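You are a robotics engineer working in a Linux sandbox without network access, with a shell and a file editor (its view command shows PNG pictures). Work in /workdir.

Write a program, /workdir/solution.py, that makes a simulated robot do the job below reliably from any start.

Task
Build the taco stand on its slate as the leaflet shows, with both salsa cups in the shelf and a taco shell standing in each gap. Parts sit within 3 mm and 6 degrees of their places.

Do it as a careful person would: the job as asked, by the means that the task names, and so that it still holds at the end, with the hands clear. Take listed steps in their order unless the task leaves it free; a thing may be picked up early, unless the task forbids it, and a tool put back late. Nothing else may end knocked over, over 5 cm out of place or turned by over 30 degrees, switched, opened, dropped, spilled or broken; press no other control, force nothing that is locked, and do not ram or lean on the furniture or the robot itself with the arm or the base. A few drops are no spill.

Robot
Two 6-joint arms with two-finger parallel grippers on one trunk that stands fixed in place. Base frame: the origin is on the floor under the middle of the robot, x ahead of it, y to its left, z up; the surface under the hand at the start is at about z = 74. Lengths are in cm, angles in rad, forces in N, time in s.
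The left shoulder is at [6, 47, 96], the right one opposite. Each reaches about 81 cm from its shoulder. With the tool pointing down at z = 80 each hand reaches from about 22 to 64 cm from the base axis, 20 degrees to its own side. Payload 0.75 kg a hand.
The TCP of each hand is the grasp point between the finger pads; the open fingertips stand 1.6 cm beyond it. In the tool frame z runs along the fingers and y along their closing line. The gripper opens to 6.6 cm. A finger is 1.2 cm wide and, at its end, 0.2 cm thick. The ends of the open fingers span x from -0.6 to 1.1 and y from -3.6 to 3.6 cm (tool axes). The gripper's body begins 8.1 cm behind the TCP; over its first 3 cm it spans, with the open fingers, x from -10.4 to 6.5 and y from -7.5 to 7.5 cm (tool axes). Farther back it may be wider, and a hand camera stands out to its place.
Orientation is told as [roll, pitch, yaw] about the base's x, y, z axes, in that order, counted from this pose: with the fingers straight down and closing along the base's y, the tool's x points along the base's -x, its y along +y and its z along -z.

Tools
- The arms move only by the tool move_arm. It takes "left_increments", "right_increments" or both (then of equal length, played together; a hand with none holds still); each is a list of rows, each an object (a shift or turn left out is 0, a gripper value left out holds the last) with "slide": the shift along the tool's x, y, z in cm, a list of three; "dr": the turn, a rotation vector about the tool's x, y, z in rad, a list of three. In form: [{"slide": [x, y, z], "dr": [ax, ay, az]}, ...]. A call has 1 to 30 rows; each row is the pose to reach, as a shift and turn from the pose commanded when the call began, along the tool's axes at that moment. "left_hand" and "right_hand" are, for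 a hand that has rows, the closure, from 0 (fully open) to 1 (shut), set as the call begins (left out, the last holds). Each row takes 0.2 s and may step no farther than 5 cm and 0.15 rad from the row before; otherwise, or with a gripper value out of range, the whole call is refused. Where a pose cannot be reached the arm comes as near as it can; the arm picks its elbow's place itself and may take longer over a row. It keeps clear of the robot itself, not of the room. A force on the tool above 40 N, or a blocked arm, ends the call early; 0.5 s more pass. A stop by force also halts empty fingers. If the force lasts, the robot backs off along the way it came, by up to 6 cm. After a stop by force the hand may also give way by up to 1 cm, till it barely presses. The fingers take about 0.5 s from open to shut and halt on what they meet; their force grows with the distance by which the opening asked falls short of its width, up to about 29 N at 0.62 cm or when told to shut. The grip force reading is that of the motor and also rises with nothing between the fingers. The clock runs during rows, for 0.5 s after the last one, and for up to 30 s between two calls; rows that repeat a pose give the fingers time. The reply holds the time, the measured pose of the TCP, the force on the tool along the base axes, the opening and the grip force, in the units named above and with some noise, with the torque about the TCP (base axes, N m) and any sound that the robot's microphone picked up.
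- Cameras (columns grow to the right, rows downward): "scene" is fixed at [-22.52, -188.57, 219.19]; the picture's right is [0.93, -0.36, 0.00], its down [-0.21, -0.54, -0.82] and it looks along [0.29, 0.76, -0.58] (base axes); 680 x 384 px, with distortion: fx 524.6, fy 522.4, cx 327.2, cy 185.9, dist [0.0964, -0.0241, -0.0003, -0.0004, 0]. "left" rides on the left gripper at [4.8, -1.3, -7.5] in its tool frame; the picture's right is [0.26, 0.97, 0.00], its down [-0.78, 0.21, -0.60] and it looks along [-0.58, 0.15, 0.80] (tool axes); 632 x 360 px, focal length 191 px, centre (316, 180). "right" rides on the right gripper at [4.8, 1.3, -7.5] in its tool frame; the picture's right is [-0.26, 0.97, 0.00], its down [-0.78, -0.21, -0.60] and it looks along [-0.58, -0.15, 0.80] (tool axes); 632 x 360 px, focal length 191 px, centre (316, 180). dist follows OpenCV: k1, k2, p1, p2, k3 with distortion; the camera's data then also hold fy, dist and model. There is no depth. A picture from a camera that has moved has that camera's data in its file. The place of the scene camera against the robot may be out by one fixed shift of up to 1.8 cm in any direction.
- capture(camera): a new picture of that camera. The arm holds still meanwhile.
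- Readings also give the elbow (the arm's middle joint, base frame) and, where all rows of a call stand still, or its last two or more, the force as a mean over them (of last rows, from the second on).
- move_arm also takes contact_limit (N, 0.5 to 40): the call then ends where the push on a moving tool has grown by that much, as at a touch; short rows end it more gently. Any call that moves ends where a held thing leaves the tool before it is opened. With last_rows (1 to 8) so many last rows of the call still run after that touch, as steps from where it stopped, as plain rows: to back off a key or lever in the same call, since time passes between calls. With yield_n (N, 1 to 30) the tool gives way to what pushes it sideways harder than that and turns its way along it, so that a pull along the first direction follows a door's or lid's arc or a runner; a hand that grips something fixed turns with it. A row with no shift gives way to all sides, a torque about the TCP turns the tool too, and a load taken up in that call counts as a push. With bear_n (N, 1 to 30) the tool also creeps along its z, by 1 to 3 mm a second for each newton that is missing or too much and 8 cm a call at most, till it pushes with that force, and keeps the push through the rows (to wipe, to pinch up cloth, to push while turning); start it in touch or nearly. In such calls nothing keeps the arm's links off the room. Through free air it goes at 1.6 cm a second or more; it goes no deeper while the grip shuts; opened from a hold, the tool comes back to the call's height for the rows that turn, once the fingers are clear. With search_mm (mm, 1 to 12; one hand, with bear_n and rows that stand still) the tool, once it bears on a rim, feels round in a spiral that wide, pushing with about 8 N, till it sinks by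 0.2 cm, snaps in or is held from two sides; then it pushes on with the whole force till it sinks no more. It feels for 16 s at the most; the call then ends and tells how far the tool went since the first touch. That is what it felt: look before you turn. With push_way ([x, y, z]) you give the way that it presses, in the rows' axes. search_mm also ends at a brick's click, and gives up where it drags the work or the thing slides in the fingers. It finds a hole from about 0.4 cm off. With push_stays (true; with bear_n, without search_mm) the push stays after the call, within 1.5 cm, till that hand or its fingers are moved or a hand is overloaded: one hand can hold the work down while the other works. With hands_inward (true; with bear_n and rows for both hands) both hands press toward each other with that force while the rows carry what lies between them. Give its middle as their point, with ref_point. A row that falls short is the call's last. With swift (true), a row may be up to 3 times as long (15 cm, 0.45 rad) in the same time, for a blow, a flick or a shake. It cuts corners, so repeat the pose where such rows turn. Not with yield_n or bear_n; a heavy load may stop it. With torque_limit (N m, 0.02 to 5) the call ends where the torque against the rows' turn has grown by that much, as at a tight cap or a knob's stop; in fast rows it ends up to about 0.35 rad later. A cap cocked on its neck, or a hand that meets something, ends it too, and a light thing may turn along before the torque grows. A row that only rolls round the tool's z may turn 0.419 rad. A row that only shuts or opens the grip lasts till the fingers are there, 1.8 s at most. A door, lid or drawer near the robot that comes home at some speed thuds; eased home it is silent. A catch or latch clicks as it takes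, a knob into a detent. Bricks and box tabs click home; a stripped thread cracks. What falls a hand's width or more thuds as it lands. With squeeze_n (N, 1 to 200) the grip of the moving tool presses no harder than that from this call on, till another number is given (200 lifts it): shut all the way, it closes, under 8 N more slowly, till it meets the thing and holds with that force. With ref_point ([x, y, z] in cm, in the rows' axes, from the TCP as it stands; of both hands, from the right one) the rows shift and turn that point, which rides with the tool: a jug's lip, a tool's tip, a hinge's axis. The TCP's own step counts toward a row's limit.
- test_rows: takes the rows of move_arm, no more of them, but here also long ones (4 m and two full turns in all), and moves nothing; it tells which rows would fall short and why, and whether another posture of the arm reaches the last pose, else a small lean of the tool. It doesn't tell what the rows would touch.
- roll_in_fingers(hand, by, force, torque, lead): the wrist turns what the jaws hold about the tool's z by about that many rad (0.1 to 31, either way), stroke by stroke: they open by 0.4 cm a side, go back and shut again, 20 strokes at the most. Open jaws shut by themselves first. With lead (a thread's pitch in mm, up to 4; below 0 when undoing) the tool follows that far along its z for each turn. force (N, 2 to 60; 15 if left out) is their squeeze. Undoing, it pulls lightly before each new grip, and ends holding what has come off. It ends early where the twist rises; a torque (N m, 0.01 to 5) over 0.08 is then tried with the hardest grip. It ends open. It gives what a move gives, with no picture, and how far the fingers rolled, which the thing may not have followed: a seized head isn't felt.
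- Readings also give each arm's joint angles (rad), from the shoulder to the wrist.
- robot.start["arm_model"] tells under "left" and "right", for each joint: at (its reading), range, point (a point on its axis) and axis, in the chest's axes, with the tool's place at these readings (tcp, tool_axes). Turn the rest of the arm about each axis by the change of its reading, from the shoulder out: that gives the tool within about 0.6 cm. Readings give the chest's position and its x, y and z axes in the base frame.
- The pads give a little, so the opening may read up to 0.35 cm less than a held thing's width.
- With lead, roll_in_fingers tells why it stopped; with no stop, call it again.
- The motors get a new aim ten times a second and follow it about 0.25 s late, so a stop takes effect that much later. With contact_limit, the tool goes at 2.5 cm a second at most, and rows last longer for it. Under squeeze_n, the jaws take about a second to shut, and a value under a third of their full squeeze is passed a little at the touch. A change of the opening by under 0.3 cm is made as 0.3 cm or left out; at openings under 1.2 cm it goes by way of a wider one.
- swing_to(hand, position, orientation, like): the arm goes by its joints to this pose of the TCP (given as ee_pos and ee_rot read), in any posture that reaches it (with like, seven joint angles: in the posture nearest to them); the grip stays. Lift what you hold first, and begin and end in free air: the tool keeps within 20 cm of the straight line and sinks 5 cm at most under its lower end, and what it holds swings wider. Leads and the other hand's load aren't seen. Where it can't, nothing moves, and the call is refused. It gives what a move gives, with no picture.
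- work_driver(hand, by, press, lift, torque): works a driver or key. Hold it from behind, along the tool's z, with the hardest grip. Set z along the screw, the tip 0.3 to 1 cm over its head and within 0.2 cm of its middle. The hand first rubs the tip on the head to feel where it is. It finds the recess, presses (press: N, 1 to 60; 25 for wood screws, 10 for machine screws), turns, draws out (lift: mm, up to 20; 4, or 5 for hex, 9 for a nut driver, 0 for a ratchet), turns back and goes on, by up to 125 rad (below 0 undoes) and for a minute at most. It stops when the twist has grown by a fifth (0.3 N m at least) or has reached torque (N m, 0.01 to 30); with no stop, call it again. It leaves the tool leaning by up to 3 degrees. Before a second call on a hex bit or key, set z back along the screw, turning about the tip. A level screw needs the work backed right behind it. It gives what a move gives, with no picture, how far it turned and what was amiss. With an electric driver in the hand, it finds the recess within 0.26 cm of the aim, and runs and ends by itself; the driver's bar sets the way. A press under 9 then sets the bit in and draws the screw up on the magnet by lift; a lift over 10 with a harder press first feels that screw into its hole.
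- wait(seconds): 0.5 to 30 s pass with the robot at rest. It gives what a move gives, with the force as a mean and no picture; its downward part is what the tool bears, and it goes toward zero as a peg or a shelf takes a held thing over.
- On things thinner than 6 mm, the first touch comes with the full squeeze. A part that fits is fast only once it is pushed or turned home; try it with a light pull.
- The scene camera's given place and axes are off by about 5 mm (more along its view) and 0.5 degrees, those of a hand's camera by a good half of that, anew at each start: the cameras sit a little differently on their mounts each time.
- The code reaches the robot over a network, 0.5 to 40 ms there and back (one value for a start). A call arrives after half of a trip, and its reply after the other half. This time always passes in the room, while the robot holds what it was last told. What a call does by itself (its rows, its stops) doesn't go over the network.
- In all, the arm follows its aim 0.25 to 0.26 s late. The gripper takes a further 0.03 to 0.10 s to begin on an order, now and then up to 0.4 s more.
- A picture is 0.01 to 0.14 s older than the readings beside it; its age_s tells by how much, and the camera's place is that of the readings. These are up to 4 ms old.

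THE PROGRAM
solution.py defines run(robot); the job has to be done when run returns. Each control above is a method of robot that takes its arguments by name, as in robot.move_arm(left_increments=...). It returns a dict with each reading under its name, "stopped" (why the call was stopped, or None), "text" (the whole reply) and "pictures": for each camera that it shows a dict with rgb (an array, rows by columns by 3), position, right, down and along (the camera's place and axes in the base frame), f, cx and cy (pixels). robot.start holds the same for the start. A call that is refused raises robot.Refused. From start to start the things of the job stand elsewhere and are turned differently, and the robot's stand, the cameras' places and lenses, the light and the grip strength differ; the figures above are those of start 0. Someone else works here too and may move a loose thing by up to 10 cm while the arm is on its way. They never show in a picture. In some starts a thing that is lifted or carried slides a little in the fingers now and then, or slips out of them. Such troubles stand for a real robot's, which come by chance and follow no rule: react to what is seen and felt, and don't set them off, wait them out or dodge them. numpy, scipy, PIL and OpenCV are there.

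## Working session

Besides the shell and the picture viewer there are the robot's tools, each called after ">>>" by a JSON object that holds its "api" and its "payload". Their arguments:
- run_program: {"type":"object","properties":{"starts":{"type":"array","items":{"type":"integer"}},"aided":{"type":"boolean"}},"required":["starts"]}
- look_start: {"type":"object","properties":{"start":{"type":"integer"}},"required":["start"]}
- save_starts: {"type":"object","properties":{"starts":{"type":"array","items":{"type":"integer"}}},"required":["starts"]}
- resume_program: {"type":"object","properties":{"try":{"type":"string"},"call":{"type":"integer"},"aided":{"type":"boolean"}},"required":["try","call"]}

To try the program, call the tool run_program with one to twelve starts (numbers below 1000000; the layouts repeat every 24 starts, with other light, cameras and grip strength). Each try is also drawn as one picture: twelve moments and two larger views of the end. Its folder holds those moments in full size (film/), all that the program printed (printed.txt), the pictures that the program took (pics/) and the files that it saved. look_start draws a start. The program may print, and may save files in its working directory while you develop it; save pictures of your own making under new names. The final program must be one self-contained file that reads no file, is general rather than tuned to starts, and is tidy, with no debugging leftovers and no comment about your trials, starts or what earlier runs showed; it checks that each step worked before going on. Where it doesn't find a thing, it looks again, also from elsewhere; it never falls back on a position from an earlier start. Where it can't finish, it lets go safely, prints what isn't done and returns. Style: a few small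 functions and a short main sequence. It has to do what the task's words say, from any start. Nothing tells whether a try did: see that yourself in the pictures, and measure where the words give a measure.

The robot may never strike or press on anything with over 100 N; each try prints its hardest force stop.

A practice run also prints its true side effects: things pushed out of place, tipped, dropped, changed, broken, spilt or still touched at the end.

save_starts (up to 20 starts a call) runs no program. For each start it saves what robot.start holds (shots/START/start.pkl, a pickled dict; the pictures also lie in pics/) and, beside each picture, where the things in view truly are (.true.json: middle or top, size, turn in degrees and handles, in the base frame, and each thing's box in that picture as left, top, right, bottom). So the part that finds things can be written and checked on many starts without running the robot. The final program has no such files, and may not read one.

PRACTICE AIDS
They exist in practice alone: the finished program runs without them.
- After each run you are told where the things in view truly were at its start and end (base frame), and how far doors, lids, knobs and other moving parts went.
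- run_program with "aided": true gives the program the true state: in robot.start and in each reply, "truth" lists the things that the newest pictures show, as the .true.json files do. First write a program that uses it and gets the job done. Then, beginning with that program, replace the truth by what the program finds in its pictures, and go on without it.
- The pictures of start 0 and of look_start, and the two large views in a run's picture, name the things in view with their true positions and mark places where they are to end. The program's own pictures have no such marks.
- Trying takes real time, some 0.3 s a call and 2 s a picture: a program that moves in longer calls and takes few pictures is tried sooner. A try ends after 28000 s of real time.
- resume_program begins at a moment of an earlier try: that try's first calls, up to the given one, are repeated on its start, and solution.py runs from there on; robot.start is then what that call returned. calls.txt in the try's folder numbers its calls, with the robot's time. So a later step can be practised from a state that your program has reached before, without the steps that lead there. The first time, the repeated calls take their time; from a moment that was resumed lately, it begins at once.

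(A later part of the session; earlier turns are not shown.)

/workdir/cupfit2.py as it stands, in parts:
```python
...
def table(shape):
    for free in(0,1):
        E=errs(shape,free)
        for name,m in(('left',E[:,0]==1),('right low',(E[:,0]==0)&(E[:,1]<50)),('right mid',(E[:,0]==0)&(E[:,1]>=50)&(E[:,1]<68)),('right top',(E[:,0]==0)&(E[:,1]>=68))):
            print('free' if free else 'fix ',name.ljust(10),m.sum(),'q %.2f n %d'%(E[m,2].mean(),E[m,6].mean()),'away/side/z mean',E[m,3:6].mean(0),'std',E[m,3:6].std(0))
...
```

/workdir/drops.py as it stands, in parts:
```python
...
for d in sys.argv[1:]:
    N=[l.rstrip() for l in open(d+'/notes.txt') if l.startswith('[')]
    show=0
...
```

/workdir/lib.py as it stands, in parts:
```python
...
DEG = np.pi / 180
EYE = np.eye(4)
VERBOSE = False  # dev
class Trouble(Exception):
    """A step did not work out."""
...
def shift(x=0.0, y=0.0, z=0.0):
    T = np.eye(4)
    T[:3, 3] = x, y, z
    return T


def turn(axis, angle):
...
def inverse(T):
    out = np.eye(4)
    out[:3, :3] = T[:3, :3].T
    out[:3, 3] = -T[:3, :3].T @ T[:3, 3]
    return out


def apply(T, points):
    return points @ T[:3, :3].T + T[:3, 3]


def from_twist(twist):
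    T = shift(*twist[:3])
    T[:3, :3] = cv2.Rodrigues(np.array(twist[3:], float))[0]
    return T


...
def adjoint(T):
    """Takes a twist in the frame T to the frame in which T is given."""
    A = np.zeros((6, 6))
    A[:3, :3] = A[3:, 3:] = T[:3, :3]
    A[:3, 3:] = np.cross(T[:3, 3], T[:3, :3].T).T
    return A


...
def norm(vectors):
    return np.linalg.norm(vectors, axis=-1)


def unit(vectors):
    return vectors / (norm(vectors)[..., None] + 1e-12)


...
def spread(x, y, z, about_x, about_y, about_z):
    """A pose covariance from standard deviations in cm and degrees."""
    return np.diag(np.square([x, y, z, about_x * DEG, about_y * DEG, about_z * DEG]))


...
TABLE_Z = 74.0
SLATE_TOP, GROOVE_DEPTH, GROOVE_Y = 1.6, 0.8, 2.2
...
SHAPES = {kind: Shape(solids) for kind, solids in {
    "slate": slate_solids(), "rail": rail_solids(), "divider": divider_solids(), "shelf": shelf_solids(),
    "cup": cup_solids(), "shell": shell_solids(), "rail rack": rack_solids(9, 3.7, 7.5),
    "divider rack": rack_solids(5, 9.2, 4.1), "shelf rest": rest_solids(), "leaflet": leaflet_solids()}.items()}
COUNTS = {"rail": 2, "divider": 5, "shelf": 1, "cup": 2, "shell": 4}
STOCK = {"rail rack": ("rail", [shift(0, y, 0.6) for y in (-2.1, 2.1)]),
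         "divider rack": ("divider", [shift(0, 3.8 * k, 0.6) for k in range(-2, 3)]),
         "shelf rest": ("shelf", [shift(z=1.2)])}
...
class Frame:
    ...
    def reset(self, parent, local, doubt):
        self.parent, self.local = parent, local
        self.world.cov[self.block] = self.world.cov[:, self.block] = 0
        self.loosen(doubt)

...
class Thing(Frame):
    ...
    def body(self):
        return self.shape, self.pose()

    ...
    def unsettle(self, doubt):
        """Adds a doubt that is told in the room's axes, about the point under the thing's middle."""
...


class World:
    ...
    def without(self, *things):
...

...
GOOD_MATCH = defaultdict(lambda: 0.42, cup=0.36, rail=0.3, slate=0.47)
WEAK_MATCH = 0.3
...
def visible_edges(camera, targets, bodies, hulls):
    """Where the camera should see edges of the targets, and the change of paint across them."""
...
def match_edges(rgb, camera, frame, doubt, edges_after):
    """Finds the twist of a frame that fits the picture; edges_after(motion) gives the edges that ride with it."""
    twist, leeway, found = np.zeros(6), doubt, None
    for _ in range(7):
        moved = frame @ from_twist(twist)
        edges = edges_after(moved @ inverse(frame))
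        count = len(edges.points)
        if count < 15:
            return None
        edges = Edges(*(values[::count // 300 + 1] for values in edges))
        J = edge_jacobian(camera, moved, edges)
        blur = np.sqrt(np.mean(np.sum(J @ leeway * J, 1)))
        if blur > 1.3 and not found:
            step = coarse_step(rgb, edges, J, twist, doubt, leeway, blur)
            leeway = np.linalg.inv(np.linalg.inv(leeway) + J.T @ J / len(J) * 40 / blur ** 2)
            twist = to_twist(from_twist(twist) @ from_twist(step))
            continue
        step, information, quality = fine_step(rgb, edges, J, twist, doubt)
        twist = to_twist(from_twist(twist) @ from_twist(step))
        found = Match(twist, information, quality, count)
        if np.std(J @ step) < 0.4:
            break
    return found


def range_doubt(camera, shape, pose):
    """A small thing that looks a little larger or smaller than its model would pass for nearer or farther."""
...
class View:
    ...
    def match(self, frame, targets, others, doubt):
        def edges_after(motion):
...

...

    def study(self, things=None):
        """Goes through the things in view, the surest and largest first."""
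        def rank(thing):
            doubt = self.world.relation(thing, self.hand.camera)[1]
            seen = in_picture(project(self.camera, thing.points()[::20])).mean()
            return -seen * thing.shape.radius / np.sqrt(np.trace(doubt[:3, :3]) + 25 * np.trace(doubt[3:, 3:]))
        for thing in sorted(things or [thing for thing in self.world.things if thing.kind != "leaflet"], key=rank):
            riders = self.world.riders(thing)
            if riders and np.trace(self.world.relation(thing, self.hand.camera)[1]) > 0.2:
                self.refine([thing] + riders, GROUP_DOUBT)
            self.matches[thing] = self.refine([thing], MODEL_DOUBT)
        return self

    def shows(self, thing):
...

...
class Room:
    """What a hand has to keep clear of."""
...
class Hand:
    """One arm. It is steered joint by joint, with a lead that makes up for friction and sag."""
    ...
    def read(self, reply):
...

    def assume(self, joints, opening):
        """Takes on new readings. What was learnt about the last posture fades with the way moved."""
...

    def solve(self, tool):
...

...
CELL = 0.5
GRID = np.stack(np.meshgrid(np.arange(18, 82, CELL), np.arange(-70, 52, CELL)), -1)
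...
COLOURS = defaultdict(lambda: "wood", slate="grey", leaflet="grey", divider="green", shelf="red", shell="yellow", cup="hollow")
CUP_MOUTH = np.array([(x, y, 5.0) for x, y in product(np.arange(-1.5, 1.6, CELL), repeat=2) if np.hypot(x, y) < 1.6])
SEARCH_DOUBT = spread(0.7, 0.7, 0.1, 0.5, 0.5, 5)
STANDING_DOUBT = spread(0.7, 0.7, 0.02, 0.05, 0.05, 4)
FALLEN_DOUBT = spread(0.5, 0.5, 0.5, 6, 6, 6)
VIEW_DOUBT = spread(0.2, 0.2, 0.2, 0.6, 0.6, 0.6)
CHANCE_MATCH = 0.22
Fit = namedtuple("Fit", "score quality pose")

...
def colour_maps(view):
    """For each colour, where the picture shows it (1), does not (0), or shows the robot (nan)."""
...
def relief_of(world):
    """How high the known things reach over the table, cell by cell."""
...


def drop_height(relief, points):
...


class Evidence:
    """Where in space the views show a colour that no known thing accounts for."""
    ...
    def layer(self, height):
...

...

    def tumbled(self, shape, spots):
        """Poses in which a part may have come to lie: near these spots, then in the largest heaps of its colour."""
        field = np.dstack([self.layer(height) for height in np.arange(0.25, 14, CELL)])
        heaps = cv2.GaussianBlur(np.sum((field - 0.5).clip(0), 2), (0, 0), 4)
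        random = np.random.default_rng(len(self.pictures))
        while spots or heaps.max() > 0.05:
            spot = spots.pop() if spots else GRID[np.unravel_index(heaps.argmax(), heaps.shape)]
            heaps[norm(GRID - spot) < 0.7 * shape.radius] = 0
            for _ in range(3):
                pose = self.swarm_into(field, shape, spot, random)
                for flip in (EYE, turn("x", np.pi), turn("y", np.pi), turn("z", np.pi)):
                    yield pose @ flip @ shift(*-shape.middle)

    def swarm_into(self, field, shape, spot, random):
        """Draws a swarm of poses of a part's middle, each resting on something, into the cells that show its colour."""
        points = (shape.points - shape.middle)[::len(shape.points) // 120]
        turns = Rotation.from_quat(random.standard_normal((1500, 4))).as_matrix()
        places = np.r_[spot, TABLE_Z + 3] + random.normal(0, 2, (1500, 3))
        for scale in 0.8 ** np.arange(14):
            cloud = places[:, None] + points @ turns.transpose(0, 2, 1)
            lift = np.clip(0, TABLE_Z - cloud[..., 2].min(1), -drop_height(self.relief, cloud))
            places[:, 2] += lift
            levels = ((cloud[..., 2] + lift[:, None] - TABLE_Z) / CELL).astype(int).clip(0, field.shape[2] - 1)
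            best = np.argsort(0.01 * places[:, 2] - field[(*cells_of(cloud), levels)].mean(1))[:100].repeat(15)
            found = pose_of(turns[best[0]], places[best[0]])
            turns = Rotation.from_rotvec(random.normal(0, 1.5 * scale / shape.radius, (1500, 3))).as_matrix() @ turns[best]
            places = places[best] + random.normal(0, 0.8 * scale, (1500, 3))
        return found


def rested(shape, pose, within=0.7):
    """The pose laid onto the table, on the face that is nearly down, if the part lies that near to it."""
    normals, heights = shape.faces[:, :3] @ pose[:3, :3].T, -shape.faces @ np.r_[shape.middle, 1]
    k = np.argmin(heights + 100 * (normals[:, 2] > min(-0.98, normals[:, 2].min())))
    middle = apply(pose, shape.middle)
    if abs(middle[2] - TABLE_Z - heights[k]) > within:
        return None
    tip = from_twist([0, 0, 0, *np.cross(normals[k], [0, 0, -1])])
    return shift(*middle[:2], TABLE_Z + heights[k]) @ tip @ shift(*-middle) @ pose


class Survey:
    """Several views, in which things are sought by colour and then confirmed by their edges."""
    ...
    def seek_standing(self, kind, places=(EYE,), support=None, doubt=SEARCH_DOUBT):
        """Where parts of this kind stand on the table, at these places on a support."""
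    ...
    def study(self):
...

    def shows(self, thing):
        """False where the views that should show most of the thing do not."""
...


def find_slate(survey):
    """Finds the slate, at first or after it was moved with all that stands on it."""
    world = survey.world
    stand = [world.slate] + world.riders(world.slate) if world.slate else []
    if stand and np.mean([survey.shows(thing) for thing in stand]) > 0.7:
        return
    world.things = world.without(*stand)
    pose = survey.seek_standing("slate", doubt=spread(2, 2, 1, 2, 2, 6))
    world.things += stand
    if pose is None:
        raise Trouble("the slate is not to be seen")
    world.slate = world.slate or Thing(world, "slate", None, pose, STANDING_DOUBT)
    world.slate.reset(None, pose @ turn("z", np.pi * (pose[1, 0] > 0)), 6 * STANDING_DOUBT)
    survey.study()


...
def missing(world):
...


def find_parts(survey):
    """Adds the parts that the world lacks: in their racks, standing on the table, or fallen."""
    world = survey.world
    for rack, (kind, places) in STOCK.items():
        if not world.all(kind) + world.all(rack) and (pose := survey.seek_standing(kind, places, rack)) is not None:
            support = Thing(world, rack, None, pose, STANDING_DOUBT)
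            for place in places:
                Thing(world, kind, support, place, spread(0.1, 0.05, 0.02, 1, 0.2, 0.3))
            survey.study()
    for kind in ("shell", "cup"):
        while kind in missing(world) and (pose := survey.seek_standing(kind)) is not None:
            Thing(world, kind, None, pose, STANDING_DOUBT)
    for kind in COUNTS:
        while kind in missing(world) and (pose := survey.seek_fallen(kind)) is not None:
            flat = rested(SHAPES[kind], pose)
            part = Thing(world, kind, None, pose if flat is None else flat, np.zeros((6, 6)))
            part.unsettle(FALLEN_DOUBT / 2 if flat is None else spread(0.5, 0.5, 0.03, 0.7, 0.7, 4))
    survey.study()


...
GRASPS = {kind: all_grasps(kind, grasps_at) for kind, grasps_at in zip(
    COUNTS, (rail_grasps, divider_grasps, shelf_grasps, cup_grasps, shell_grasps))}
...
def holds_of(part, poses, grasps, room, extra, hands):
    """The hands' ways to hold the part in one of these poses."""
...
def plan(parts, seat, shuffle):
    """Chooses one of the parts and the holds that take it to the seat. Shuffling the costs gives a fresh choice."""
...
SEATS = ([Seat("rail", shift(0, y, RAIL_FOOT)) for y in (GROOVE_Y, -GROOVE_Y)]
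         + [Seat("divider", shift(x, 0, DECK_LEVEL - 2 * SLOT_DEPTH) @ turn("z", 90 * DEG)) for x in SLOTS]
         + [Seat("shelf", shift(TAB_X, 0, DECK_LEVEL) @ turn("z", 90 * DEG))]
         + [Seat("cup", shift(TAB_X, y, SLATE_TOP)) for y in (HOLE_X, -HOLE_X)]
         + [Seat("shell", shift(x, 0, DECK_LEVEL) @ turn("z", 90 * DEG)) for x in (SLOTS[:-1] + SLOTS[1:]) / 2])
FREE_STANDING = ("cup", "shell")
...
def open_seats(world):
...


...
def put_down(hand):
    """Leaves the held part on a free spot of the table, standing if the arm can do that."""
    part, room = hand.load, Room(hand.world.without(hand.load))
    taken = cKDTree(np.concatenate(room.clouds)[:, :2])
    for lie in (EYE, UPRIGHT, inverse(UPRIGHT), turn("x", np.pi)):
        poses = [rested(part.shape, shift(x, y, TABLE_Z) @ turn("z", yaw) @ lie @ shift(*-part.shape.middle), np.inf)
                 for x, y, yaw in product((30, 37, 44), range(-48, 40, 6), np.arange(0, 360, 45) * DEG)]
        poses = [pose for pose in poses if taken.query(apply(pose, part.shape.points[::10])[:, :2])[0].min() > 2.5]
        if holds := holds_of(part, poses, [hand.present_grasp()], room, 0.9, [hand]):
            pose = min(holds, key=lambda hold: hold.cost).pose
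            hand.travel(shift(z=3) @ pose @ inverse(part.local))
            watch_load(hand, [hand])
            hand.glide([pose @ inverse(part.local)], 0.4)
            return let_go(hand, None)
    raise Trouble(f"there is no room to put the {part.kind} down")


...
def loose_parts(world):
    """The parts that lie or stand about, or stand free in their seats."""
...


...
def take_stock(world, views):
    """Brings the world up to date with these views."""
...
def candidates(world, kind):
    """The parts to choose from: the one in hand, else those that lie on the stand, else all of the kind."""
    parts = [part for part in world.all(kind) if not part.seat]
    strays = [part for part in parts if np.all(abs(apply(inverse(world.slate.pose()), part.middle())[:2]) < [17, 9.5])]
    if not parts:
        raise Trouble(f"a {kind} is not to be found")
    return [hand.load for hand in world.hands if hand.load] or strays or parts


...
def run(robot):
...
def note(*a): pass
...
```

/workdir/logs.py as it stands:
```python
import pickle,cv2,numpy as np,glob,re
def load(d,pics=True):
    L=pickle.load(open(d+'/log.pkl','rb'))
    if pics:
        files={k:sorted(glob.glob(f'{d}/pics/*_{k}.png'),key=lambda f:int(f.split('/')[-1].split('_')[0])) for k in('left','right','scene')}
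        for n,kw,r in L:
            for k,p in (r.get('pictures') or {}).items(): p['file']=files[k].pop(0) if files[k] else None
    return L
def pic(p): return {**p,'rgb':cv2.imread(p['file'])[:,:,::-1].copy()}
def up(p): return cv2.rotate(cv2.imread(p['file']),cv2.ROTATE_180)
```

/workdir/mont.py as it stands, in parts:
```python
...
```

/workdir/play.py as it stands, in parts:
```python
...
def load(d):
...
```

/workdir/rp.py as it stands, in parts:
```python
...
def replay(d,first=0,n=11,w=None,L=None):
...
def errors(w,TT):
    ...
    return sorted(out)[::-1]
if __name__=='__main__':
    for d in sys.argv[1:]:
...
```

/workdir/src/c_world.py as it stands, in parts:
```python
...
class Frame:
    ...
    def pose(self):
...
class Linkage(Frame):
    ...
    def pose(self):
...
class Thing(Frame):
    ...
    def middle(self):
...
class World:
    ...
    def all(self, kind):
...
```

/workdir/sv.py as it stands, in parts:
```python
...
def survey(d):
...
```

View /workdir/tmp/ov.png

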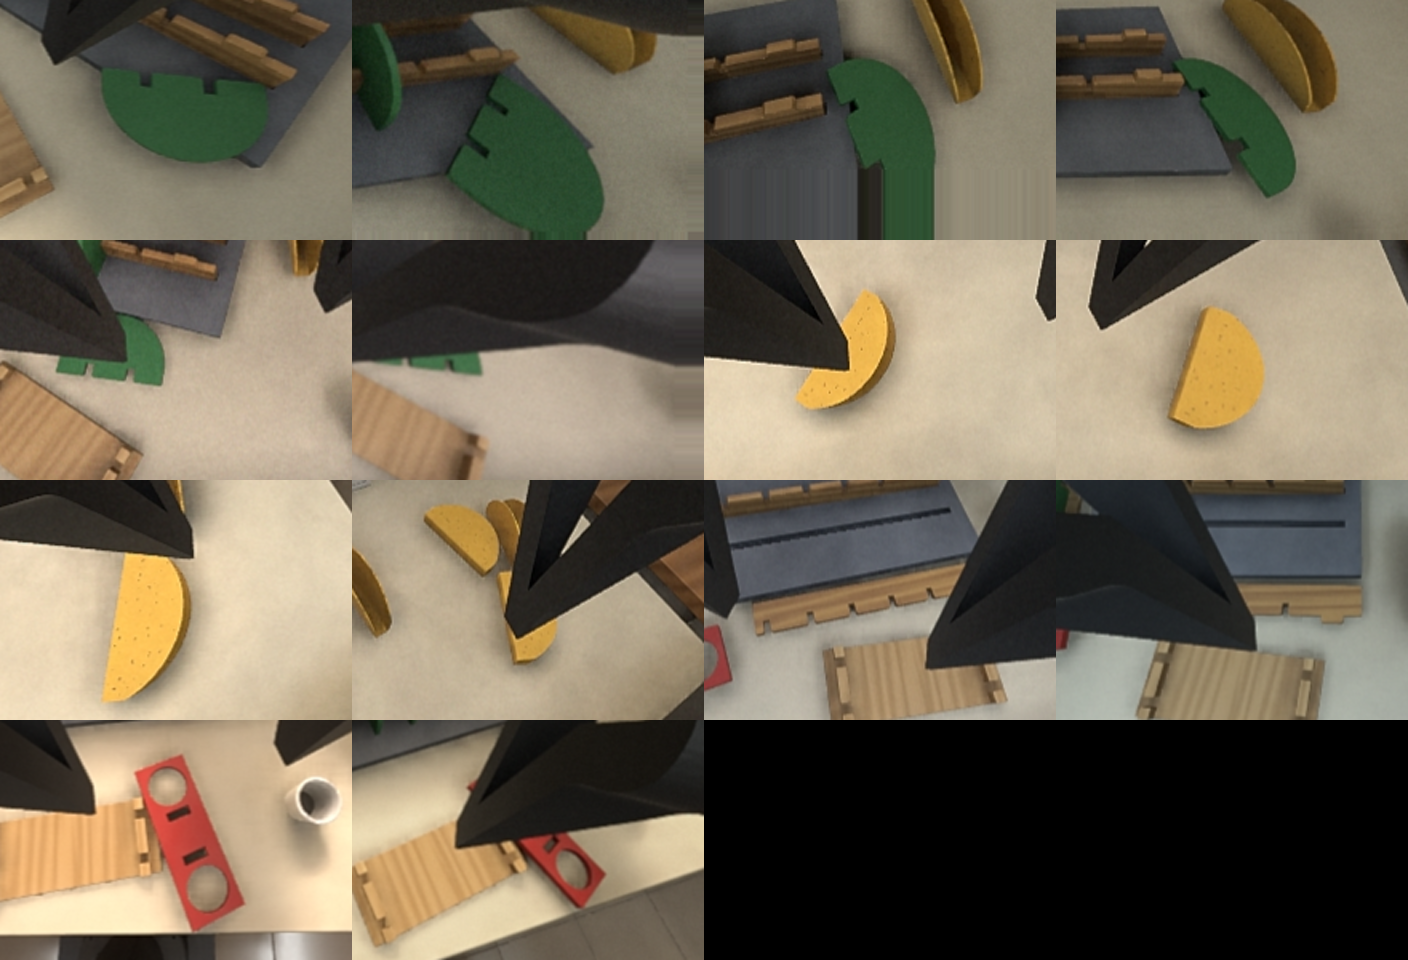

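```bash
cd /workdir; export OMP_NUM_THREADS=1; grep -v '^ \|^$' runs/019_start128/notes.txt | awk '/^\[(7[3-9]|8[0-9]|9[0-9])[0-9] /' | grep -v "shows\|STOCK" | cut -c1-150 | head -40; cat > wr.py <<'E'
"""world at a late tour of a run"""
from rp import *
import re,lib
def world_at(d,call=None):
    d='runs/'+d; L=logs.load(d); w,V,TT=replay(d,L=L); lib.note=lambda *a:0; take_stock(w,V)
    N=[(int(l[1:].split()[0]),l) for l in open(d+'/notes.txt') if re.match(r'\[\d',l)]
    stocks=[k for k,l in N if ' STOCK ' in l and (call is None or k<=call)]; end=stocks[-1]
    done=sum(' DONE ' in l for k,l in N if k<end)
    caps=[i for i,(n,kw,r) in enumerate(L[:end+1]) if n=='capture'][-11:]
    w,V,TT=replay(d,caps[0]-1,11,w,L)
    for h in w.hands: h.read(L[end][2])
    S=Survey(V)
    for t in loose_parts(w):
        if not S.shows(t): w.things.remove(t)
    for seat in SEATS[:done]: t=Thing(w,seat.kind,w.slate,seat.local,spread(.1,.1,.05,.5,.5,.5)); t.seat=seat
    for k in COUNTS:
        while len(w.all(k))>COUNTS[k]: w.things.remove(w.all(k)[0])
    lib.note=note; take_stock(w,V); return w,V,TT
if __name__=='__main__':
    for a in sys.argv[1:]:
        d,*c=a.split(':'); w,V,TT=world_at(d,int(c[0]) if c else None); print(a,missing(w),errors(w,TT)[:2])
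        pickle.dump(([(t.kind,t.pose(),t.seat and [s is t.seat for s in SEATS].index(True)) for t in w.things],w.hands[0].robot.start,{k:v for k,v in TT.items()}),open('tmp/w_%s.pkl'%a.replace(':','_'),'wb'))
E
(python wr.py 019_start122 019_start126 019_start128 019_start122:413 > tmp/a.txt 2>&1 & python wr.py 019_start131 019_start132 019_start128:520 > tmp/b.txt 2>&1; wait); cat tmp/a.txt tmp/b.txt | cut -c1-200
```

```text
[756 1334s] PLAN shell [51.32 -35.46 76.18] right 1.5 tilt 42 w 0.2 left 2.0 tilt 30 w 0.2 meet
[759 1345s] look | r she0.47/177 she0.33/220
[763 1350s] look | r she0.48/152 she0.23/201
[763 1350s] TROUBLE the shell is not where it was
[792 1400s] seek shell 0 0 0.00 False
[792 1400s] seek shell 1 191 0.77 [51.42 -35.9 75.43]
[792 1400s] PLAN shell [51.41 -35.91 75.29] right 1.8 tilt 98 w 5.9 left 1.5 tilt 16 w 0.2 meet
[794 1412s] look | r she0.67/296
[798 1417s] look | r she0.64/377
[800 1423s] shut shell right off [0.04 0.09 0.04] [0.1 0. -0.42] width 5.82 F [0.7 -0.3 -0.2]
[802 1425s] look | r she0.67/286
[808 1444s] look | r she0.64/207 | l she0.58/145
[812 1447s] look | r she0.64/205 | l she0.58/159
[814 1452s] shut shell left off [-0.04 0.08 -0.02] [-0.07 -0.23 0.07] width 0.14 F [-0.1 0.2 -0.2]
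[818 1456s] look | l she0.61/152 | r she0.78/272
[824 1472s] look | r rai0.58/40 sla0.60/87 rai0.41/39 she0.18/27 she0.59/90 she0.69/66 div0.49/66 div0.51/31 div0.52/64 cup0.48/37 she0.68/89 cup0.67/
[824 1472s] off [0.05 -0.47 4.27] [-0.43 -1.5 -0.41] TRUE [0.15 -0.46 4.22] err [-0.19 0.02 0.05] tilt 1
[827 1476s] look | r rai0.59/43 sla0.60/86 rai0.41/30 she0.58/89 she0.23/43 div0.48/67 div0.49/64 she0.69/68 she0.58/65 cup0.60/41 cup0.68/39 | l sla0
[827 1476s] off [-0.09 -0.04 0.75] [0.38 -0.2 0.28] TRUE [0.08 -0.06 0.62] err [-0.19 0.01 0.13] tilt 2
[828 1477s] press [0. 0. 0.3] w 0.00 [-0.11 0.08 0.23] [0.48 0.28 -0.17] F [-0.5 -0.4 0.6]
[831 1478s] look | r rai0.56/44 sla0.62/85 rai0.42/30 she0.57/86 div0.49/66 she0.22/45 div0.52/64 she0.69/68 cup0.59/38 she0.55/66 cup0.69/39 | l sla0
[831 1478s] off [-0.03 0.06 0.35] [0.57 -0.47 -0.09] TRUE [0.07 0.03 0.22] err [-0.13 -0. 0.14] tilt 2
[832 1479s] centre [0.03 -0.06 -0.13] -> [0.07 -0.06 0.34] [0.06 -0.68 -0.01]
[833 1480s] centre [-0.07 0.06 -0.12] -> [0.08 -0.08 0.33] [0.06 -0.68 -0.01]
[834 1482s] centre [-0.08 0.08 -0.11] -> [0.16 0. 0.34] [0.22 -0.85 0.02]
[835 1483s] centre [-0.16 -0. -0.12] -> [0.13 -0.04 0.36] [0.31 -1.07 0.16]
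[836 1485s] centre [-0.13 0.04 -0.14] -> [0.02 -0. 0.35] [0.54 -0.85 0.21]
[837 1486s] centre [-0.02 0. -0.13] -> [0. 0. 0.36] [0.54 -0.85 0.21]
[839 1486s] look | r rai0.55/42 sla0.60/85 rai0.46/29 she0.58/91 she0.26/45 div0.49/66 she0.70/67 div0.52/63 she0.57/71 cup0.52/35 cup0.68/37 | l sla0
[839 1486s] off [0.03 -0.01 0.36] [0.61 -1.07 0.28] TRUE [0.08 -0.06 0.22] err [-0.11 0.02 0.14] tilt 2
[840 1488s] centre [-0.03 0.01 -0.14] -> [-0.05 0.04 0.24] [0.67 -0.96 0.18]
[841 1489s] centre [0.05 -0.04 -0. ] -> [-0.13 -0.06 0.21] [0.45 -0.83 0.25]
[842 1490s] centre [0.13 0.06 0. ] -> [-0.09 -0.06 0.21] [0.34 -0.83 0.23]
[843 1492s] centre [0.09 0.06 0. ] -> [-0.05 -0.05 0.22] [0.35 -0.84 0.23]
[844 1493s] centre [0.05 0.05 -0. ] -> [-0. -0.03 0.22] [0.29 -0.95 0.22]
[848 1497s] look | r rai0.56/43 sla0.60/80 rai0.44/29 she0.45/54 she0.70/69 div0.56/65 she0.58/91 div0.51/61 she0.59/90 cup0.55/37 cup0.70/35 | l sla0
[848 1497s] SET shell [-0.01 -0.06 0.01] [0.85 -0.53 0.41] TRUE [-0.01 -0.08 0.02] err [-0.03 -0.02 -0.01] tilt 0
[850 1503s] DONE shell
[850 1503s] TROUBLE no way to hold the shell reaches its place
[877 1549s] TROUBLE no way to hold the shell reaches its place
019_start122 [] [(np.float64(0.5), ('shell', 63.4, -58.4, 77.1)), (np.float64(0.5), ('shell', 61.6, -32.8, 77.1))]
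019_start126 [] [(np.float64(0.7), ('slate', 50.2, 1.1, 74.8)), (np.float64(0.7), ('shell', 68.6, -37.4, 77.1))]
019_start128 [] [(np.float64(1.1), ('shell', 35.7, -35.6, 75.3)), (np.float64(1.0), ('shell', 46.8, 16.6, 81.3))]
019_start122:413 [] [(np.float64(0.5), ('shell', 63.4, -58.4, 77.1)), (np.float64(0.4), ('slate', 53.9, -8.0, 74.8))]
019_start131 [] [(np.float64(0.6), ('shell', 56.2, -48.8, 77.1)), (np.float64(0.6), ('rail', 41.1, -0.9, 74.4))]
019_start132 [] [(np.float64(0.6), ('slate', 54.0, -7.9, 74.8)), (np.float64(0.6), ('shell', 59.3, -51.9, 77.1))]
019_start128:520 [] [(np.float64(2.3), ('shell', 50.6, -35.5, 75.3)), (np.float64(0.9), ('divider', 47.2, 18.8, 79.0))]
```

```bash
cd /workdir; export OMP_NUM_THREADS=1; cat > t16.py <<'E'
from wr import *
d,kind,call,x,y=sys.argv[1:6]
w,V,TT=world_at(d,int(call))
for t in w.all(kind):
    if norm(t.middle()[:2]-[float(x),float(y)])<float(sys.argv[6]): w.things.remove(t)
print([(k,t['yaw'],t['tilt']) for k,t in TT.items() if k[0]==kind])
lib.VERBOSE=True; take_stock(w,V)
for t in w.all(kind): print(t.middle(),t.pose()[:3,2])
E
python t16.py 019_start128 shell 520 43 -35 10 | cut -c1-140 | awk '!/cand/ || $3>60'
```

```text
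[(('shell', 48.6, -16.4, 77.1), 96.0, 0), (('shell', 35.7, -35.6, 75.3), -117.0, 84), (('shell', 50.6, -35.5, 75.3), -77.0, 83), (('shell', 
  cand 5 161 0.73 colour 0.67 gap -0.0 [ 36.29 -35.95  75.31] x [-0.89  0.46 -0.  ] z [-0.45 -0.88  0.12]
  cand 8 163 0.74 colour 0.67 gap -0.0 [ 36.29 -35.96  75.3 ] x [ 0.89 -0.46  0.  ] z [-0.45 -0.88  0.12]
  cand 9 165 0.74 colour 0.67 gap -0.0 [ 36.29 -35.96  75.28] x [-0.89  0.46 -0.  ] z [-0.45 -0.88  0.12]
  cand 12 162 0.73 colour 0.67 gap -0.0 [ 36.29 -35.96  75.29] x [ 0.89 -0.46  0.  ] z [-0.45 -0.88  0.12]
  cand 13 166 0.73 colour 0.69 gap 0.1 [ 36.24 -35.91  75.61] x [-0.89  0.45 -0.01] z [-0.45 -0.89  0.06]
  cand 16 164 0.73 colour 0.68 gap 0.1 [ 36.24 -35.9   75.61] x [ 0.89 -0.45  0.01] z [-0.45 -0.89  0.06]
  cand 17 162 0.73 colour 0.67 gap 0.0 [ 36.28 -35.95  75.34] x [-0.89  0.46 -0.  ] z [-0.45 -0.88  0.11]
  cand 20 162 0.74 colour 0.67 gap 0.0 [ 36.29 -35.95  75.33] x [ 0.89 -0.46  0.  ] z [-0.45 -0.88  0.11]
[ 49.18 -16.78  77.11] [0. 0. 1.]
[ 48.46 -42.2   77.08] [-0. -0.  1.]
[ 50.73 -34.1   77.08] [-0.  0.  1.]
[ 36.18 -35.97  75.3 ] [-0.45 -0.88  0.12]
```

```bash
cd /workdir; grep -v '^ \|^$' runs/019_start128/notes.txt | awk '/^\[(6[0-9]|7[0-5])[0-9] /' | grep -v "shows\|STOCK\|centre\|press\|off \[.*TRUE" | grep -A22 "PLAN shell \[3[56]" | cut -c1-150 | head -40; python - <<'E'
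import pickle
L=pickle.load(open('runs/019_start128/log.pkl','rb'))
seen=set()
for i,(n,kw,r) in enumerate(L):
    for t in r.get('truth') or []:
        if t['name']=='taco shell' and t['tilt']>20:
            k=tuple(t['centre'])
            if k not in seen and t['centre'][2]<78: seen.add(k); print(i,t['centre'],t['yaw'],t['tilt'])
E
```

```text
465 [35.7, -35.6, 75.3] -117.0 84
465 [50.6, -35.5, 75.3] -77.0 83
641 [51.0, -35.3, 75.3] -78.0 84
643 [50.9, -35.3, 75.5] -64.0 85
644 [50.9, -35.3, 75.4] -68.0 84
645 [50.9, -35.3, 75.3] -78.0 83
649 [50.8, -35.3, 75.3] -78.0 83
```

```bash
cd /workdir; grep -v '^ \|^$' runs/019_start128/notes.txt | awk '/^\[(6[3-9]|7[0-5])[0-9] /' | grep -v "shows\|STOCK\|centre\|press\|off \[.*TRUE" | cut -c1-150 | head -30; export OMP_NUM_THREADS=1; cat > t17.py <<'E'
"""planner on pickled worlds"""
from rp import *
import lib
def load(name):
    things,start,TT=pickle.load(open('tmp/w_%s.pkl'%name,'rb')); r=type('R',(),{})(); r.start=start; w=World(); H=[Hand(r,w,s) for s in('left','right')]
    for h in H: h.assume(h.solve(h.home),6.6)
    for k,T,seat in things:
        t=Thing(w,k,None,T,np.zeros((6,6))); t.seat=None if seat is None else SEATS[seat]
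        if k=='slate': w.slate=t
    return w
def desc(h):
    T=(EYE if h.pose is None else h.pose)@h.grasp.pose; return '%s%.0f w%.1f/%.1f'%(h.hand.side[0],np.degrees(np.arccos(-T[2,2])),h.grasp.width,h.cost)
if __name__=='__main__':
    for name in sys.argv[1:]:
        w=load(name); seat=open_seats(w)[0]
        for part in w.all(seat.kind):
            if part.seat or (part.pose()[2,2]>.995 and len(candidates(w,seat.kind))>1): continue
            picks=holds_of(part,[part.pose()],GRASPS[part.kind],Room(w.without(part)),1.4,w.hands); t0=time.time()
            print(name,part.kind,part.middle(),part.pose()[:3,2],len(picks),'picks',[desc(h) for h in sorted(picks,key=lambda h:h.cost)[:4]])
            try: print('   route',[desc(h) for h,m in plan([part],w.slate.pose()@seat.local,lambda h:h)],'%.0fs'%(time.time()-t0))
            except Trouble as e: print('   ',e,'%.0fs'%(time.time()-t0))
E
python t17.py 019_start122 019_start122_413 019_start126 019_start128 019_start131 019_start132
```

```text
[631 1102s] look | r sla0.58/53 she0.87/83 div0.69/96 she0.78/67 div0.60/98 | l sla0.42/76 rai0.50/68 rai0.51/89 she0.66/145 she0.54/212 div0.38/132 d
[631 1102s] SET shell [0.01 0.03 0.02] [0.31 -0.38 -0.41] TRUE [-0.02 0. 0.02] err [0.01 0.01 0. ] tilt 0
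[634 1111s] DONE shell
[634 1111s] PLAN shell [50.94 -35.59 76.22] right 0.9 tilt 42 w 0.2 left 1.4 tilt 30 w 0.2 meet
[637 1122s] look | r she0.49/185 she0.40/228
[640 1125s] look | r she0.51/64 she0.37/217
[645 1133s] shut shell right off [0.23 -0.09 -0.02] [0.11 0.19 0.06] width 0.0 F [0.7 -0.2 -1.6]
[645 1133s] TROUBLE the jaws did not shut on the shell
[676 1187s] PLAN shell [51.12 -35.45 76.23] right 0.6 tilt 42 w 0.2 left 1.4 tilt 30 w 0.2 meet
[679 1199s] look | r she0.50/173 she0.46/223
[683 1204s] look | r she0.67/161 she0.38/197
[686 1210s] shut shell right off [0. -0.09 0.15] [0.06 -0.05 -0.12] width 0.0 F [0.4 0.1 -0.7]
[686 1210s] TROUBLE the jaws did not shut on the shell
[717 1262s] PLAN shell [51.18 -35.53 76.18] right 1.6 tilt 42 w 0.2 left 1.6 tilt 30 w 0.2 meet
[720 1274s] look | r she0.49/175 she0.44/226
[723 1277s] look | r she0.57/52 she0.36/200
[725 1281s] shut shell right off [-0.05 -0.12 0.02] [0.29 -0.34 0.12] width 0.0 F [0.6 -0.5 0. ]
[725 1281s] TROUBLE the jaws did not shut on the shell
[756 1334s] PLAN shell [51.32 -35.46 76.18] right 1.5 tilt 42 w 0.2 left 2.0 tilt 30 w 0.2 meet
[759 1345s] look | r she0.47/177 she0.33/220
019_start122 divider [ 54.24 -27.78  75.07] [ 0.48 -0.85 -0.23] 0 picks []
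    no way to hold the divider reaches its place 0s
019_start122_413 divider [ 47.78 -19.88  75.86] [-0.74 -0.68 -0.  ] 14 picks ['r15 w5.8/3.4', 'r15 w5.8/3.4', 'r30 w5.8/3.4', 'r30 w5.8/3.4']
   route ['r15 w5.8/3.4', 'l15 w0.6/0.0', 'r62 w0.6/4.1'] 0s
019_start126 divider [37.72 -1.47 74.28] [ 0.99 -0.12 -0.  ] 12 picks ['l0 w5.8/4.3', 'l15 w5.8/4.3', 'l15 w5.8/4.3', 'l0 w5.8/4.5']
   route ['l0 w5.8/4.3', 'r30 w0.6/0.2'] 0s
019_start128 shell [ 36.29 -35.61  76.17] [-0.37 -0.71  0.61] 321 picks ['r47 w0.2/0.1', 'r47 w0.2/0.1', 'r53 w0.2/0.2', 'r53 w0.2/0.2']
   route ['r47 w0.2/0.1', 'r16 w0.2/1.3'] 0s
019_start131 rail [41.69 -0.8  74.37] [-0.85  0.01  0.52] 0 picks []
    no way to hold the rail reaches its place 0s
019_start132 shelf [ 33.2  -13.96  74.53] [ 0.03 -0.09  1.  ] 0 picks []
    no way to hold the shelf reaches its place 0s
```

```bash
cd /workdir; export OMP_NUM_THREADS=1; cp -r src tmp/src_v4; python - <<'E'
s=open('src/f_find.py').read()
a=s.index('def rested'); b=s.index('    def study')
new='''def rested(shape, pose, level=TABLE_Z):
    """The pose tipped onto the face on which the part would come to rest, and set on a level surface."""
    normals, heights = shape.faces[:, :3] @ pose[:3, :3].T, -shape.faces @ np.r_[shape.middle, 1]
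    k = np.argmin(heights + 100 * (normals[:, 2] > min(-0.8, normals[:, 2].min())))
    axis, middle = np.cross(normals[k], [0, 0, -1]), apply(pose, shape.middle)
    tip = from_twist([0, 0, 0, *unit(axis) * np.arcsin(min(norm(axis), 1))])
    return shift(*middle[:2], level + heights[k]) @ tip @ shift(*-middle) @ pose


def over_slate(world, point):
    return bool(np.all(abs(apply(inverse(world.slate.pose()), point))[:2] < SHAPES["slate"].corners[-1, :2]))


class Survey:
    """Several views, in which things are sought by colour and then confirmed by their edges."""

    def __init__(self, views):
        self.views, self.world = views, views[0].world
        self.study()
        self.maps = [colour_maps(view) for view in views]

    def confirm(self, guess, members):
        """Fits the members (shape and place within the guess) to the views that show most of them, in two rounds."""
        others, pose = [thing.body() for thing in self.world.things], guess.pose
        axes = adjoint(inverse(pose) @ shift(*apply(pose, members[0][0].middle)))
        doubt, view_doubt = (axes @ doubt @ axes.T for doubt in (guess.doubt, guess.view_doubt))

        def bodies():
            return [(shape, pose @ local) for shape, local in members]

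        def shown(view):
            edges = visible_edges(view.camera, bodies(), bodies() + others, view.hulls)
            return len(edges.points) / norm(view.camera[:3, 3] - pose[:3, 3])
        views = sorted(self.views, key=shown)[:-5:-1]
        for _ in range(2):
            matched, count = 0, 1
            for view in views:
                if found := view.match(pose, bodies(), others, doubt + view_doubt):
                    matched, count = matched + found.quality * found.count, count + found.count
                    if found.quality > WEAK_MATCH:
                        pose = pose @ from_twist(doubt @ np.linalg.solve(doubt + view_doubt, found.twist))
                        doubt = doubt - doubt @ np.linalg.solve(np.eye(6) + found.information @ (doubt + view_doubt), found.information) @ doubt
            if matched / count < 0.8 * WEAK_MATCH:
                break
        return guess._replace(pose=pose, quality=matched / count, score=guess.score * (matched - CHANCE_MATCH * count))

    def plausible(self, kind, pose):
        """Whether a thing there would neither float, nor sink into the table, nor be one that is known."""
        points, middle = apply(pose, SHAPES[kind].points), apply(pose, SHAPES[kind].middle)
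        return kind == "slate" or (points[:, 2].min() > TABLE_Z - 0.45 and drop_height(relief_of(self.world), points) < 0.8
                                   and all(norm(middle - thing.middle()) > 2.2 for thing in self.world.all(kind)))

    def best(self, kind, batches, places=(EYE,), support=None):
        """Tries batches of guesses at parts, which may be at places on a support. Gives the one that explains most edges."""
        members = [(SHAPES[kind], place) for place in places] + ([(SHAPES[support], EYE)] if support else [])
        best = None
        for batch in batches:
            for guess in batch:
                fit = self.confirm(guess, members)
                if VERBOSE: print('  cand', '%.0f %.2f' % (fit.score, fit.quality), guess.score, self.plausible(kind, fit.pose @ places[0]), apply(fit.pose, SHAPES[kind].middle), 'x', fit.pose[:3, 0], 'z', fit.pose[:3, 2])  # dev
                if fit.quality > GOOD_MATCH[kind] and fit.score > (best.score if best else 0) and self.plausible(kind, fit.pose @ places[0]):
                    best = fit
            if best and best.quality > 1.3 * GOOD_MATCH[kind]:
                break
        note('seek', kind, best and ('%.0f %.2f' % (best.score, best.quality), apply(best.pose, SHAPES[kind].middle), best.pose[:3, 2]))  # dev
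        return best

    def standing(self, kind, places=(EYE,), view_doubt=SEARCH_DOUBT):
        """Batches of guesses where parts of this kind, at these places to each other, stand on the table."""
        points = CUP_MOUTH if kind == "cup" else np.concatenate([apply(place, SHAPES[kind].points) for place in places])
        top = points[:, 2].max()
        heights = [top - 0.1] if kind in ("slate", "shelf", "cup") else [0.45 * top, 0.8 * top]
        for pose in islice(Evidence(self, COLOURS[kind]).standing(points, heights), 10):
            yield [Guess(pose @ turn("z", way), STANDING_DOUBT, view_doubt) for way in ((0, np.pi) if kind == "rail" else (0,))]

    def fallen(self, kind):
        """Batches of guesses at a lost part: in its rack, in its seats, below where it was last known, and all over."""
        world, shape, evidence = self.world, SHAPES[kind], Evidence(self, COLOURS[kind])
        poses = [rack.pose() @ place for name, (stock, places) in STOCK.items() if stock == kind
                 for rack in world.all(name) for place in places]
        poses += [world.slate.pose() @ seat.local for seat in open_seats(world) if seat.kind == kind]
        batch, spots = [Guess(pose, FALLEN_DOUBT / 4, VIEW_DOUBT, 1.1) for pose in poses], []
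        if (last := world.last_known.get(kind)) is not None:
            batch.append(Guess(shift(z=-max(drop_height(evidence.relief, apply(last, shape.points)), 0)) @ last, FALLEN_DOUBT, VIEW_DOUBT))
            spots.append(apply(last, shape.middle)[:2])
        for poses in islice(evidence.tumbled(shape, spots), 4):
            for pose in poses:
                level = TABLE_Z + SLATE_TOP * over_slate(world, apply(pose, shape.middle))
                batch.append(Guess(rested(shape, pose, level), STANDING_DOUBT, VIEW_DOUBT, 1.1))
                if evidence.known.query(apply(pose, shape.points))[0].min() < 1:
                    batch.append(Guess(pose, FALLEN_DOUBT, VIEW_DOUBT))
            yield batch
            batch = []
        yield batch

'''
s=s[:a]+new+s[b:]
a=s.index('    def tumbled'); b=s.index('    def swarm_into')
s=s[:a]+'''    def tumbled(self, shape, spots):
        """Lists of poses in which a part may have come to lie: near these spots, then in the largest heaps of its colour."""
        field = np.dstack([self.layer(height) for height in np.arange(0.25, 14, CELL)])
        heaps = cv2.GaussianBlur(np.sum((field - 0.5).clip(0), 2), (0, 0), 4)
        flips = [shift(*shape.middle) @ turn(axis, angle) @ shift(*-shape.middle) for axis, angle in zip("xxyz", (0, np.pi, np.pi, np.pi))]
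        while spots or heaps.max() > 0.05:
            spot = spots.pop() if spots else GRID[np.unravel_index(heaps.argmax(), heaps.shape)]
            heaps[norm(GRID - spot) < 0.5 * shape.radius] = 0
            yield [pose @ flip for pose in [self.swarm_into(field, shape, spot) for _ in range(3)] for flip in flips]

'''+s[b:]
s=s.replace('''    def swarm_into(self, field, shape, spot, random):
        """Draws a swarm of poses of a part's middle, each resting on something, into the cells that show its colour."""
        points = (shape.points - shape.middle)[::len(shape.points) // 120]
''','''    def swarm_into(self, field, shape, spot):
        """Draws a swarm of poses of a part, each resting on something, into the cells that show its colour."""
        points, random = (shape.points - shape.middle)[::len(shape.points) // 120], np.random.default_rng()
''').replace("        return found\n\n\ndef rested","        return found @ shift(*-shape.middle)\n\n\ndef rested").replace("np.argsort(0.01 * places","np.argsort(0.025 * places")
s=s.replace('Fit = namedtuple("Fit", "score quality pose")','Guess = namedtuple("Guess", "pose doubt view_doubt score quality", defaults=[1, 0])')
s=s.replace('''    pose = survey.seek_standing("slate", doubt=spread(2, 2, 1, 2, 2, 6))
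    world.things += stand
    if pose is None:
        raise Trouble("the slate is not to be seen")
    world.slate = world.slate or Thing(world, "slate", None, pose, STANDING_DOUBT)
    world.slate.reset(None, pose @ turn("z", np.pi * (pose[1, 0] > 0)), 6 * STANDING_DOUBT)
''','''    fit = survey.best("slate", survey.standing("slate", view_doubt=spread(2, 2, 1, 2, 2, 6)))
    world.things += stand
    if not fit:
        raise Trouble("the slate is not to be seen")
    world.slate = world.slate or Thing(world, "slate", None, fit.pose, STANDING_DOUBT)
    world.slate.reset(None, fit.pose @ turn("z", np.pi * (fit.pose[1, 0] > 0)), 6 * STANDING_DOUBT)
''')
a=s.index('    for rack, (kind, places) in STOCK.items():\n        if not world.all(kind)')
s=s[:a]+'''    for rack, (kind, places) in STOCK.items():
        if not world.all(kind) + world.all(rack) and (fit := survey.best(kind, survey.standing(kind, places), places, rack)):
            support = Thing(world, rack, None, fit.pose, fit.doubt)
            for place in places:
                Thing(world, kind, support, place, spread(0.1, 0.05, 0.02, 1, 0.2, 0.3))
            survey.study()
    for kind in reversed(COUNTS):
        while kind in missing(world):
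            fit = survey.best(kind, chain(survey.standing(kind) if kind in FREE_STANDING else [], survey.fallen(kind)))
            if not fit:
                break
            turned_over = shift(*SHAPES[kind].middle) @ turn("x", np.pi) @ shift(*-SHAPES[kind].middle)
            pose = fit.pose @ (turned_over if kind == "shelf" and fit.pose[2, 2] < 0 else EYE)
            Thing(world, kind, None, pose, np.zeros((6, 6))).unsettle(fit.doubt)
    survey.study()
'''
open('src/f_find.py','w').write(s)
def sub(f,a,b,n=1):
    s=open('src/'+f).read(); assert s.count(a)>=1,(f,a); open('src/'+f,'w').write(s.replace(a,b,n))
sub('i_skills.py',"@ lie @ shift(*-part.shape.middle), np.inf)","@ lie @ shift(*-part.shape.middle))")
sub('z_main.py',"np.all(abs(apply(inverse(world.slate.pose()), part.middle())[:2]) < [17, 9.5])","over_slate(world, part.middle())")
E
./dev.sh inject.py; python - <<'E'
from lib import *
np.set_printoptions(precision=2,suppress=True)
for k in COUNTS:
    print(k,[ (lambda T:(T[:3,2].round(2).tolist(),round(apply(T,SHAPES[k].middle)[2]-74,2)))(rested(SHAPES[k],turn('x',a*DEG))) for a in(0,20,40,60,90,130,160,180)])
E
cat > fd.py <<'E'
"""finder on all drop tours: python fd.py run..."""
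from wr import *
import io,contextlib
for d in sys.argv[1:]:
    N=[(int(l[1:].split()[0]),l) for l in open('runs/'+d+'/notes.txt') if re.match(r'\[\d',l)]; armed=0
    for k,l in N:
        if 'INJECT' in l or 'left the tool' in l: armed=1; kind=l.split()[3] if 'INJECT' in l else kind
        elif ' PLAN ' in l: kind=l.split()[3]
        if ' STOCK ' in l and armed:
            armed=0; t0=time.time()
            with contextlib.redirect_stdout(io.StringIO()): w,V,TT=world_at(d,k)
            out=[]
            for t in w.all(kind):
                if t.seat: continue
                key=min((q for q in TT if q[0]==kind),key=lambda q:norm(t.middle()-q[1:])); e=t.middle()-key[1:]; tilt=np.degrees(np.arccos(t.pose()[2,2]))
                if TT[key]['tilt']>2 or tilt>2 or norm(e)>.7: out.append('e %s tilt %.0f/%d yaw %.0f/%.0f'%(e,tilt,TT[key]['tilt'],np.degrees(np.arctan2(t.pose()[1,0],t.pose()[0,0])),TT[key]['yaw']))
            print(d[-3:],k,kind,missing(w),'%.0fs'%(time.time()-t0),*out,flush=True)
E
(python fd.py 019_start{122,123,124,125,126,127} > tmp/a.txt 2>&1 & python fd.py 019_start{128,129,130,131,132,133} > tmp/b.txt 2>&1; wait); cat tmp/a.txt tmp/b.txt | cut -c1-200
```

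```text
rail [([0.0, 0.0, 1.0], np.float64(2.1)), ([0.0, -0.0, 1.0], np.float64(2.1)), ([0.0, 0.17, 0.98], np.float64(0.4)), ([0.0, -1.0, 0.0], np.float64(0.4)), ([0.0, -1.0, 0.0], np.float64(0.4)), ([0.0, -0.17, -0.98], np.float64(0.4)), ([0.0, -0.0, -1.0], np.float64(2.1)), ([0.0, -0.0, -1.0], np.float64(2.1))]
divider [([0.0, 0.0, 1.0], np.float64(3.4)), ([0.0, -0.0, 1.0], np.float64(3.4)), ([0.0, 0.17, 0.98], np.float64(0.3)), ([-0.0, -1.0, 0.0], np.float64(0.3)), ([0.0, -1.0, 0.0], np.float64(0.3)), ([0.0, -0.17, -0.98], np.float64(0.3)), ([0.07, -0.0, -1.0], np.float64(3.39)), ([0.07, -0.0, -1.0], np.float64(3.39))]
shelf [([0.0, 0.0, 1.0], np.float64(0.4)), ([0.0, -0.0, 1.0], np.float64(0.4)), ([0.0, -0.0, 1.0], np.float64(0.4)), ([0.0, -1.0, 0.0], np.float64(2.8)), ([0.0, -1.0, 0.0], np.float64(2.8)), ([0.0, -0.98, 0.17], np.float64(0.4)), ([0.0, -0.0, -1.0], np.float64(0.4)), ([0.0, -0.0, -1.0], np.float64(0.4))]
cup [([0.0, 0.0, 1.0], np.float64(2.54)), ([0.0, -0.0, 1.0], np.float64(2.54)), ([-0.47, -0.87, 0.13], np.float64(1.89)), ([0.04, -0.99, 0.13], np.float64(1.89)), ([0.0, -1.0, 0.0], np.float64(2.11)), ([-0.07, -0.82, -0.57], np.float64(3.13)), ([0.0, -0.0, -1.0], np.float64(2.54)), ([0.0, -0.0, -1.0], np.float64(2.54))]
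shell [([0.0, 0.0, 1.0], np.float64(3.08)), ([0.0, -0.0, 1.0], np.float64(3.08)), ([0.0, 0.3, 0.96], np.float64(1.29)), ([0.0, -0.99, 0.13], np.float64(1.29)), ([0.0, -0.99, 0.13], np.float64(1.29)), ([-0.0, -0.3, -0.96], np.float64(1.29)), ([0.07, -0.13, -0.99], np.float64(3.24)), ([-0.07, 0.0, -1.0], np.float64(3.07))]
122 112 rail [] 29s e [ 0.29 -2.06 -0.01] tilt 0/0 yaw 86/-94
122 413 divider [] 25s e [ 0.48 -0.12 -0.15] tilt 90/90 yaw 133/-48
122 450 divider [] 26s e [ 0.46 -0.36 -0.13] tilt 95/95 yaw -40/-40
122 488 divider [] 24s e [-0.04 -1.04 -1.56] tilt 90/90 yaw 120/-30
123 73 rail [] 25s e [ 0.51 -0.08 -0.14] tilt 3/0 yaw -85/-85 e [-0.22 -0.43  0.03] tilt 132/90 yaw 98/-82
123 216 divider [] 20s e [ 0.75 -0.18 -0.1 ] tilt 0/0 yaw -35/-34 e [ 0.72 -0.17 -0.1 ] tilt 0/0 yaw -35/-34 e [ 0.8  -0.17 -0.11] tilt 0/0 yaw -35/-34 e [ 0.78 -0.27 -0.13] tilt 1/0 yaw -35/-34
123 435 shelf [] 18s e [ 0.84  0.23 -0.75] tilt 0/0 yaw 64/-25
123 524 cup [] 19s
124 68 rail [] 17s
124 478 cup [] 17s
124 670 shell [] 19s
125 374 cup [] 20s
126 163 divider [] 20s e [ 0.78 -0.22 -0.1 ] tilt 0/0 yaw 16/15 e [ 0.74 -0.22 -0.1 ] tilt 0/0 yaw 15/15 e [ 0.8  -0.22 -0.11] tilt 0/0 yaw 14/15 e [ 0.77 -0.1  -0.13] tilt 1/0 yaw 15/15
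126 238 divider [] 22s e [ 0.67 -0.36 -0.07] tilt 0/0 yaw 15/15 e [ 0.72 -0.35 -0.1 ] tilt 0/0 yaw 15/15 e [ 0.67 -0.27 -0.12] tilt 1/0 yaw 15/15 e [ 0.47 -0.42 -0.56] tilt 90/90 yaw 27/-152
127 335 shelf [] 16s e [ 0.11  0.45 -0.8 ] tilt 1/0 yaw 65/-24
128 70 rail [] 17s e [ 0.86 -0.32 -0.16] tilt 0/0 yaw -99/-99 e [ 0.83 -0.3  -0.15] tilt 1/0 yaw -99/-98
128 349 shelf [] 17s e [ 0.97  0.26 -0.88] tilt 0/0 yaw -88/3
128 495 shell [] 34s e [ 0.54 -0.47 -0.  ] tilt 0/0 yaw 6/96 e [ 0.49 -0.59  0.  ] tilt 83/83 yaw 12/-77 e [-0.39  0.15 -0.01] tilt 83/84 yaw 136/-117
129 349 shelf [] 21s e [ 0.49  0.52 -0.7 ] tilt 0/0 yaw 109/19
130 72 rail [] 22s e [ 0.82 -0.03 -0.13] tilt 3/0 yaw -103/-104 e [ 0.73  0.24 -0.04] tilt 0/0 yaw -89/-89
130 316 divider [] 30s e [ 0.51  0.54 -0.31] tilt 0/4 yaw -40/-41
130 644 shell [] 21s e [ 0.99  0.32 -0.02] tilt 0/0 yaw 176/-94 e [ 1.11  0.29 -0.03] tilt 0/0 yaw 0/-90
131 103 rail [] 27s e [ 1.13  0.05 -0.02] tilt 90/90 yaw -91/-91
132 102 rail [] 18s
132 426 shelf [] 20s e [0.43 0.29 0.4 ] tilt 6/7 yaw -157/-68
133 99 rail [] 17s
133 410 shelf [] 19s e [0.21 0.57 1.  ] tilt 1/0 yaw 99/-171
133 554 shell [] 19s
```

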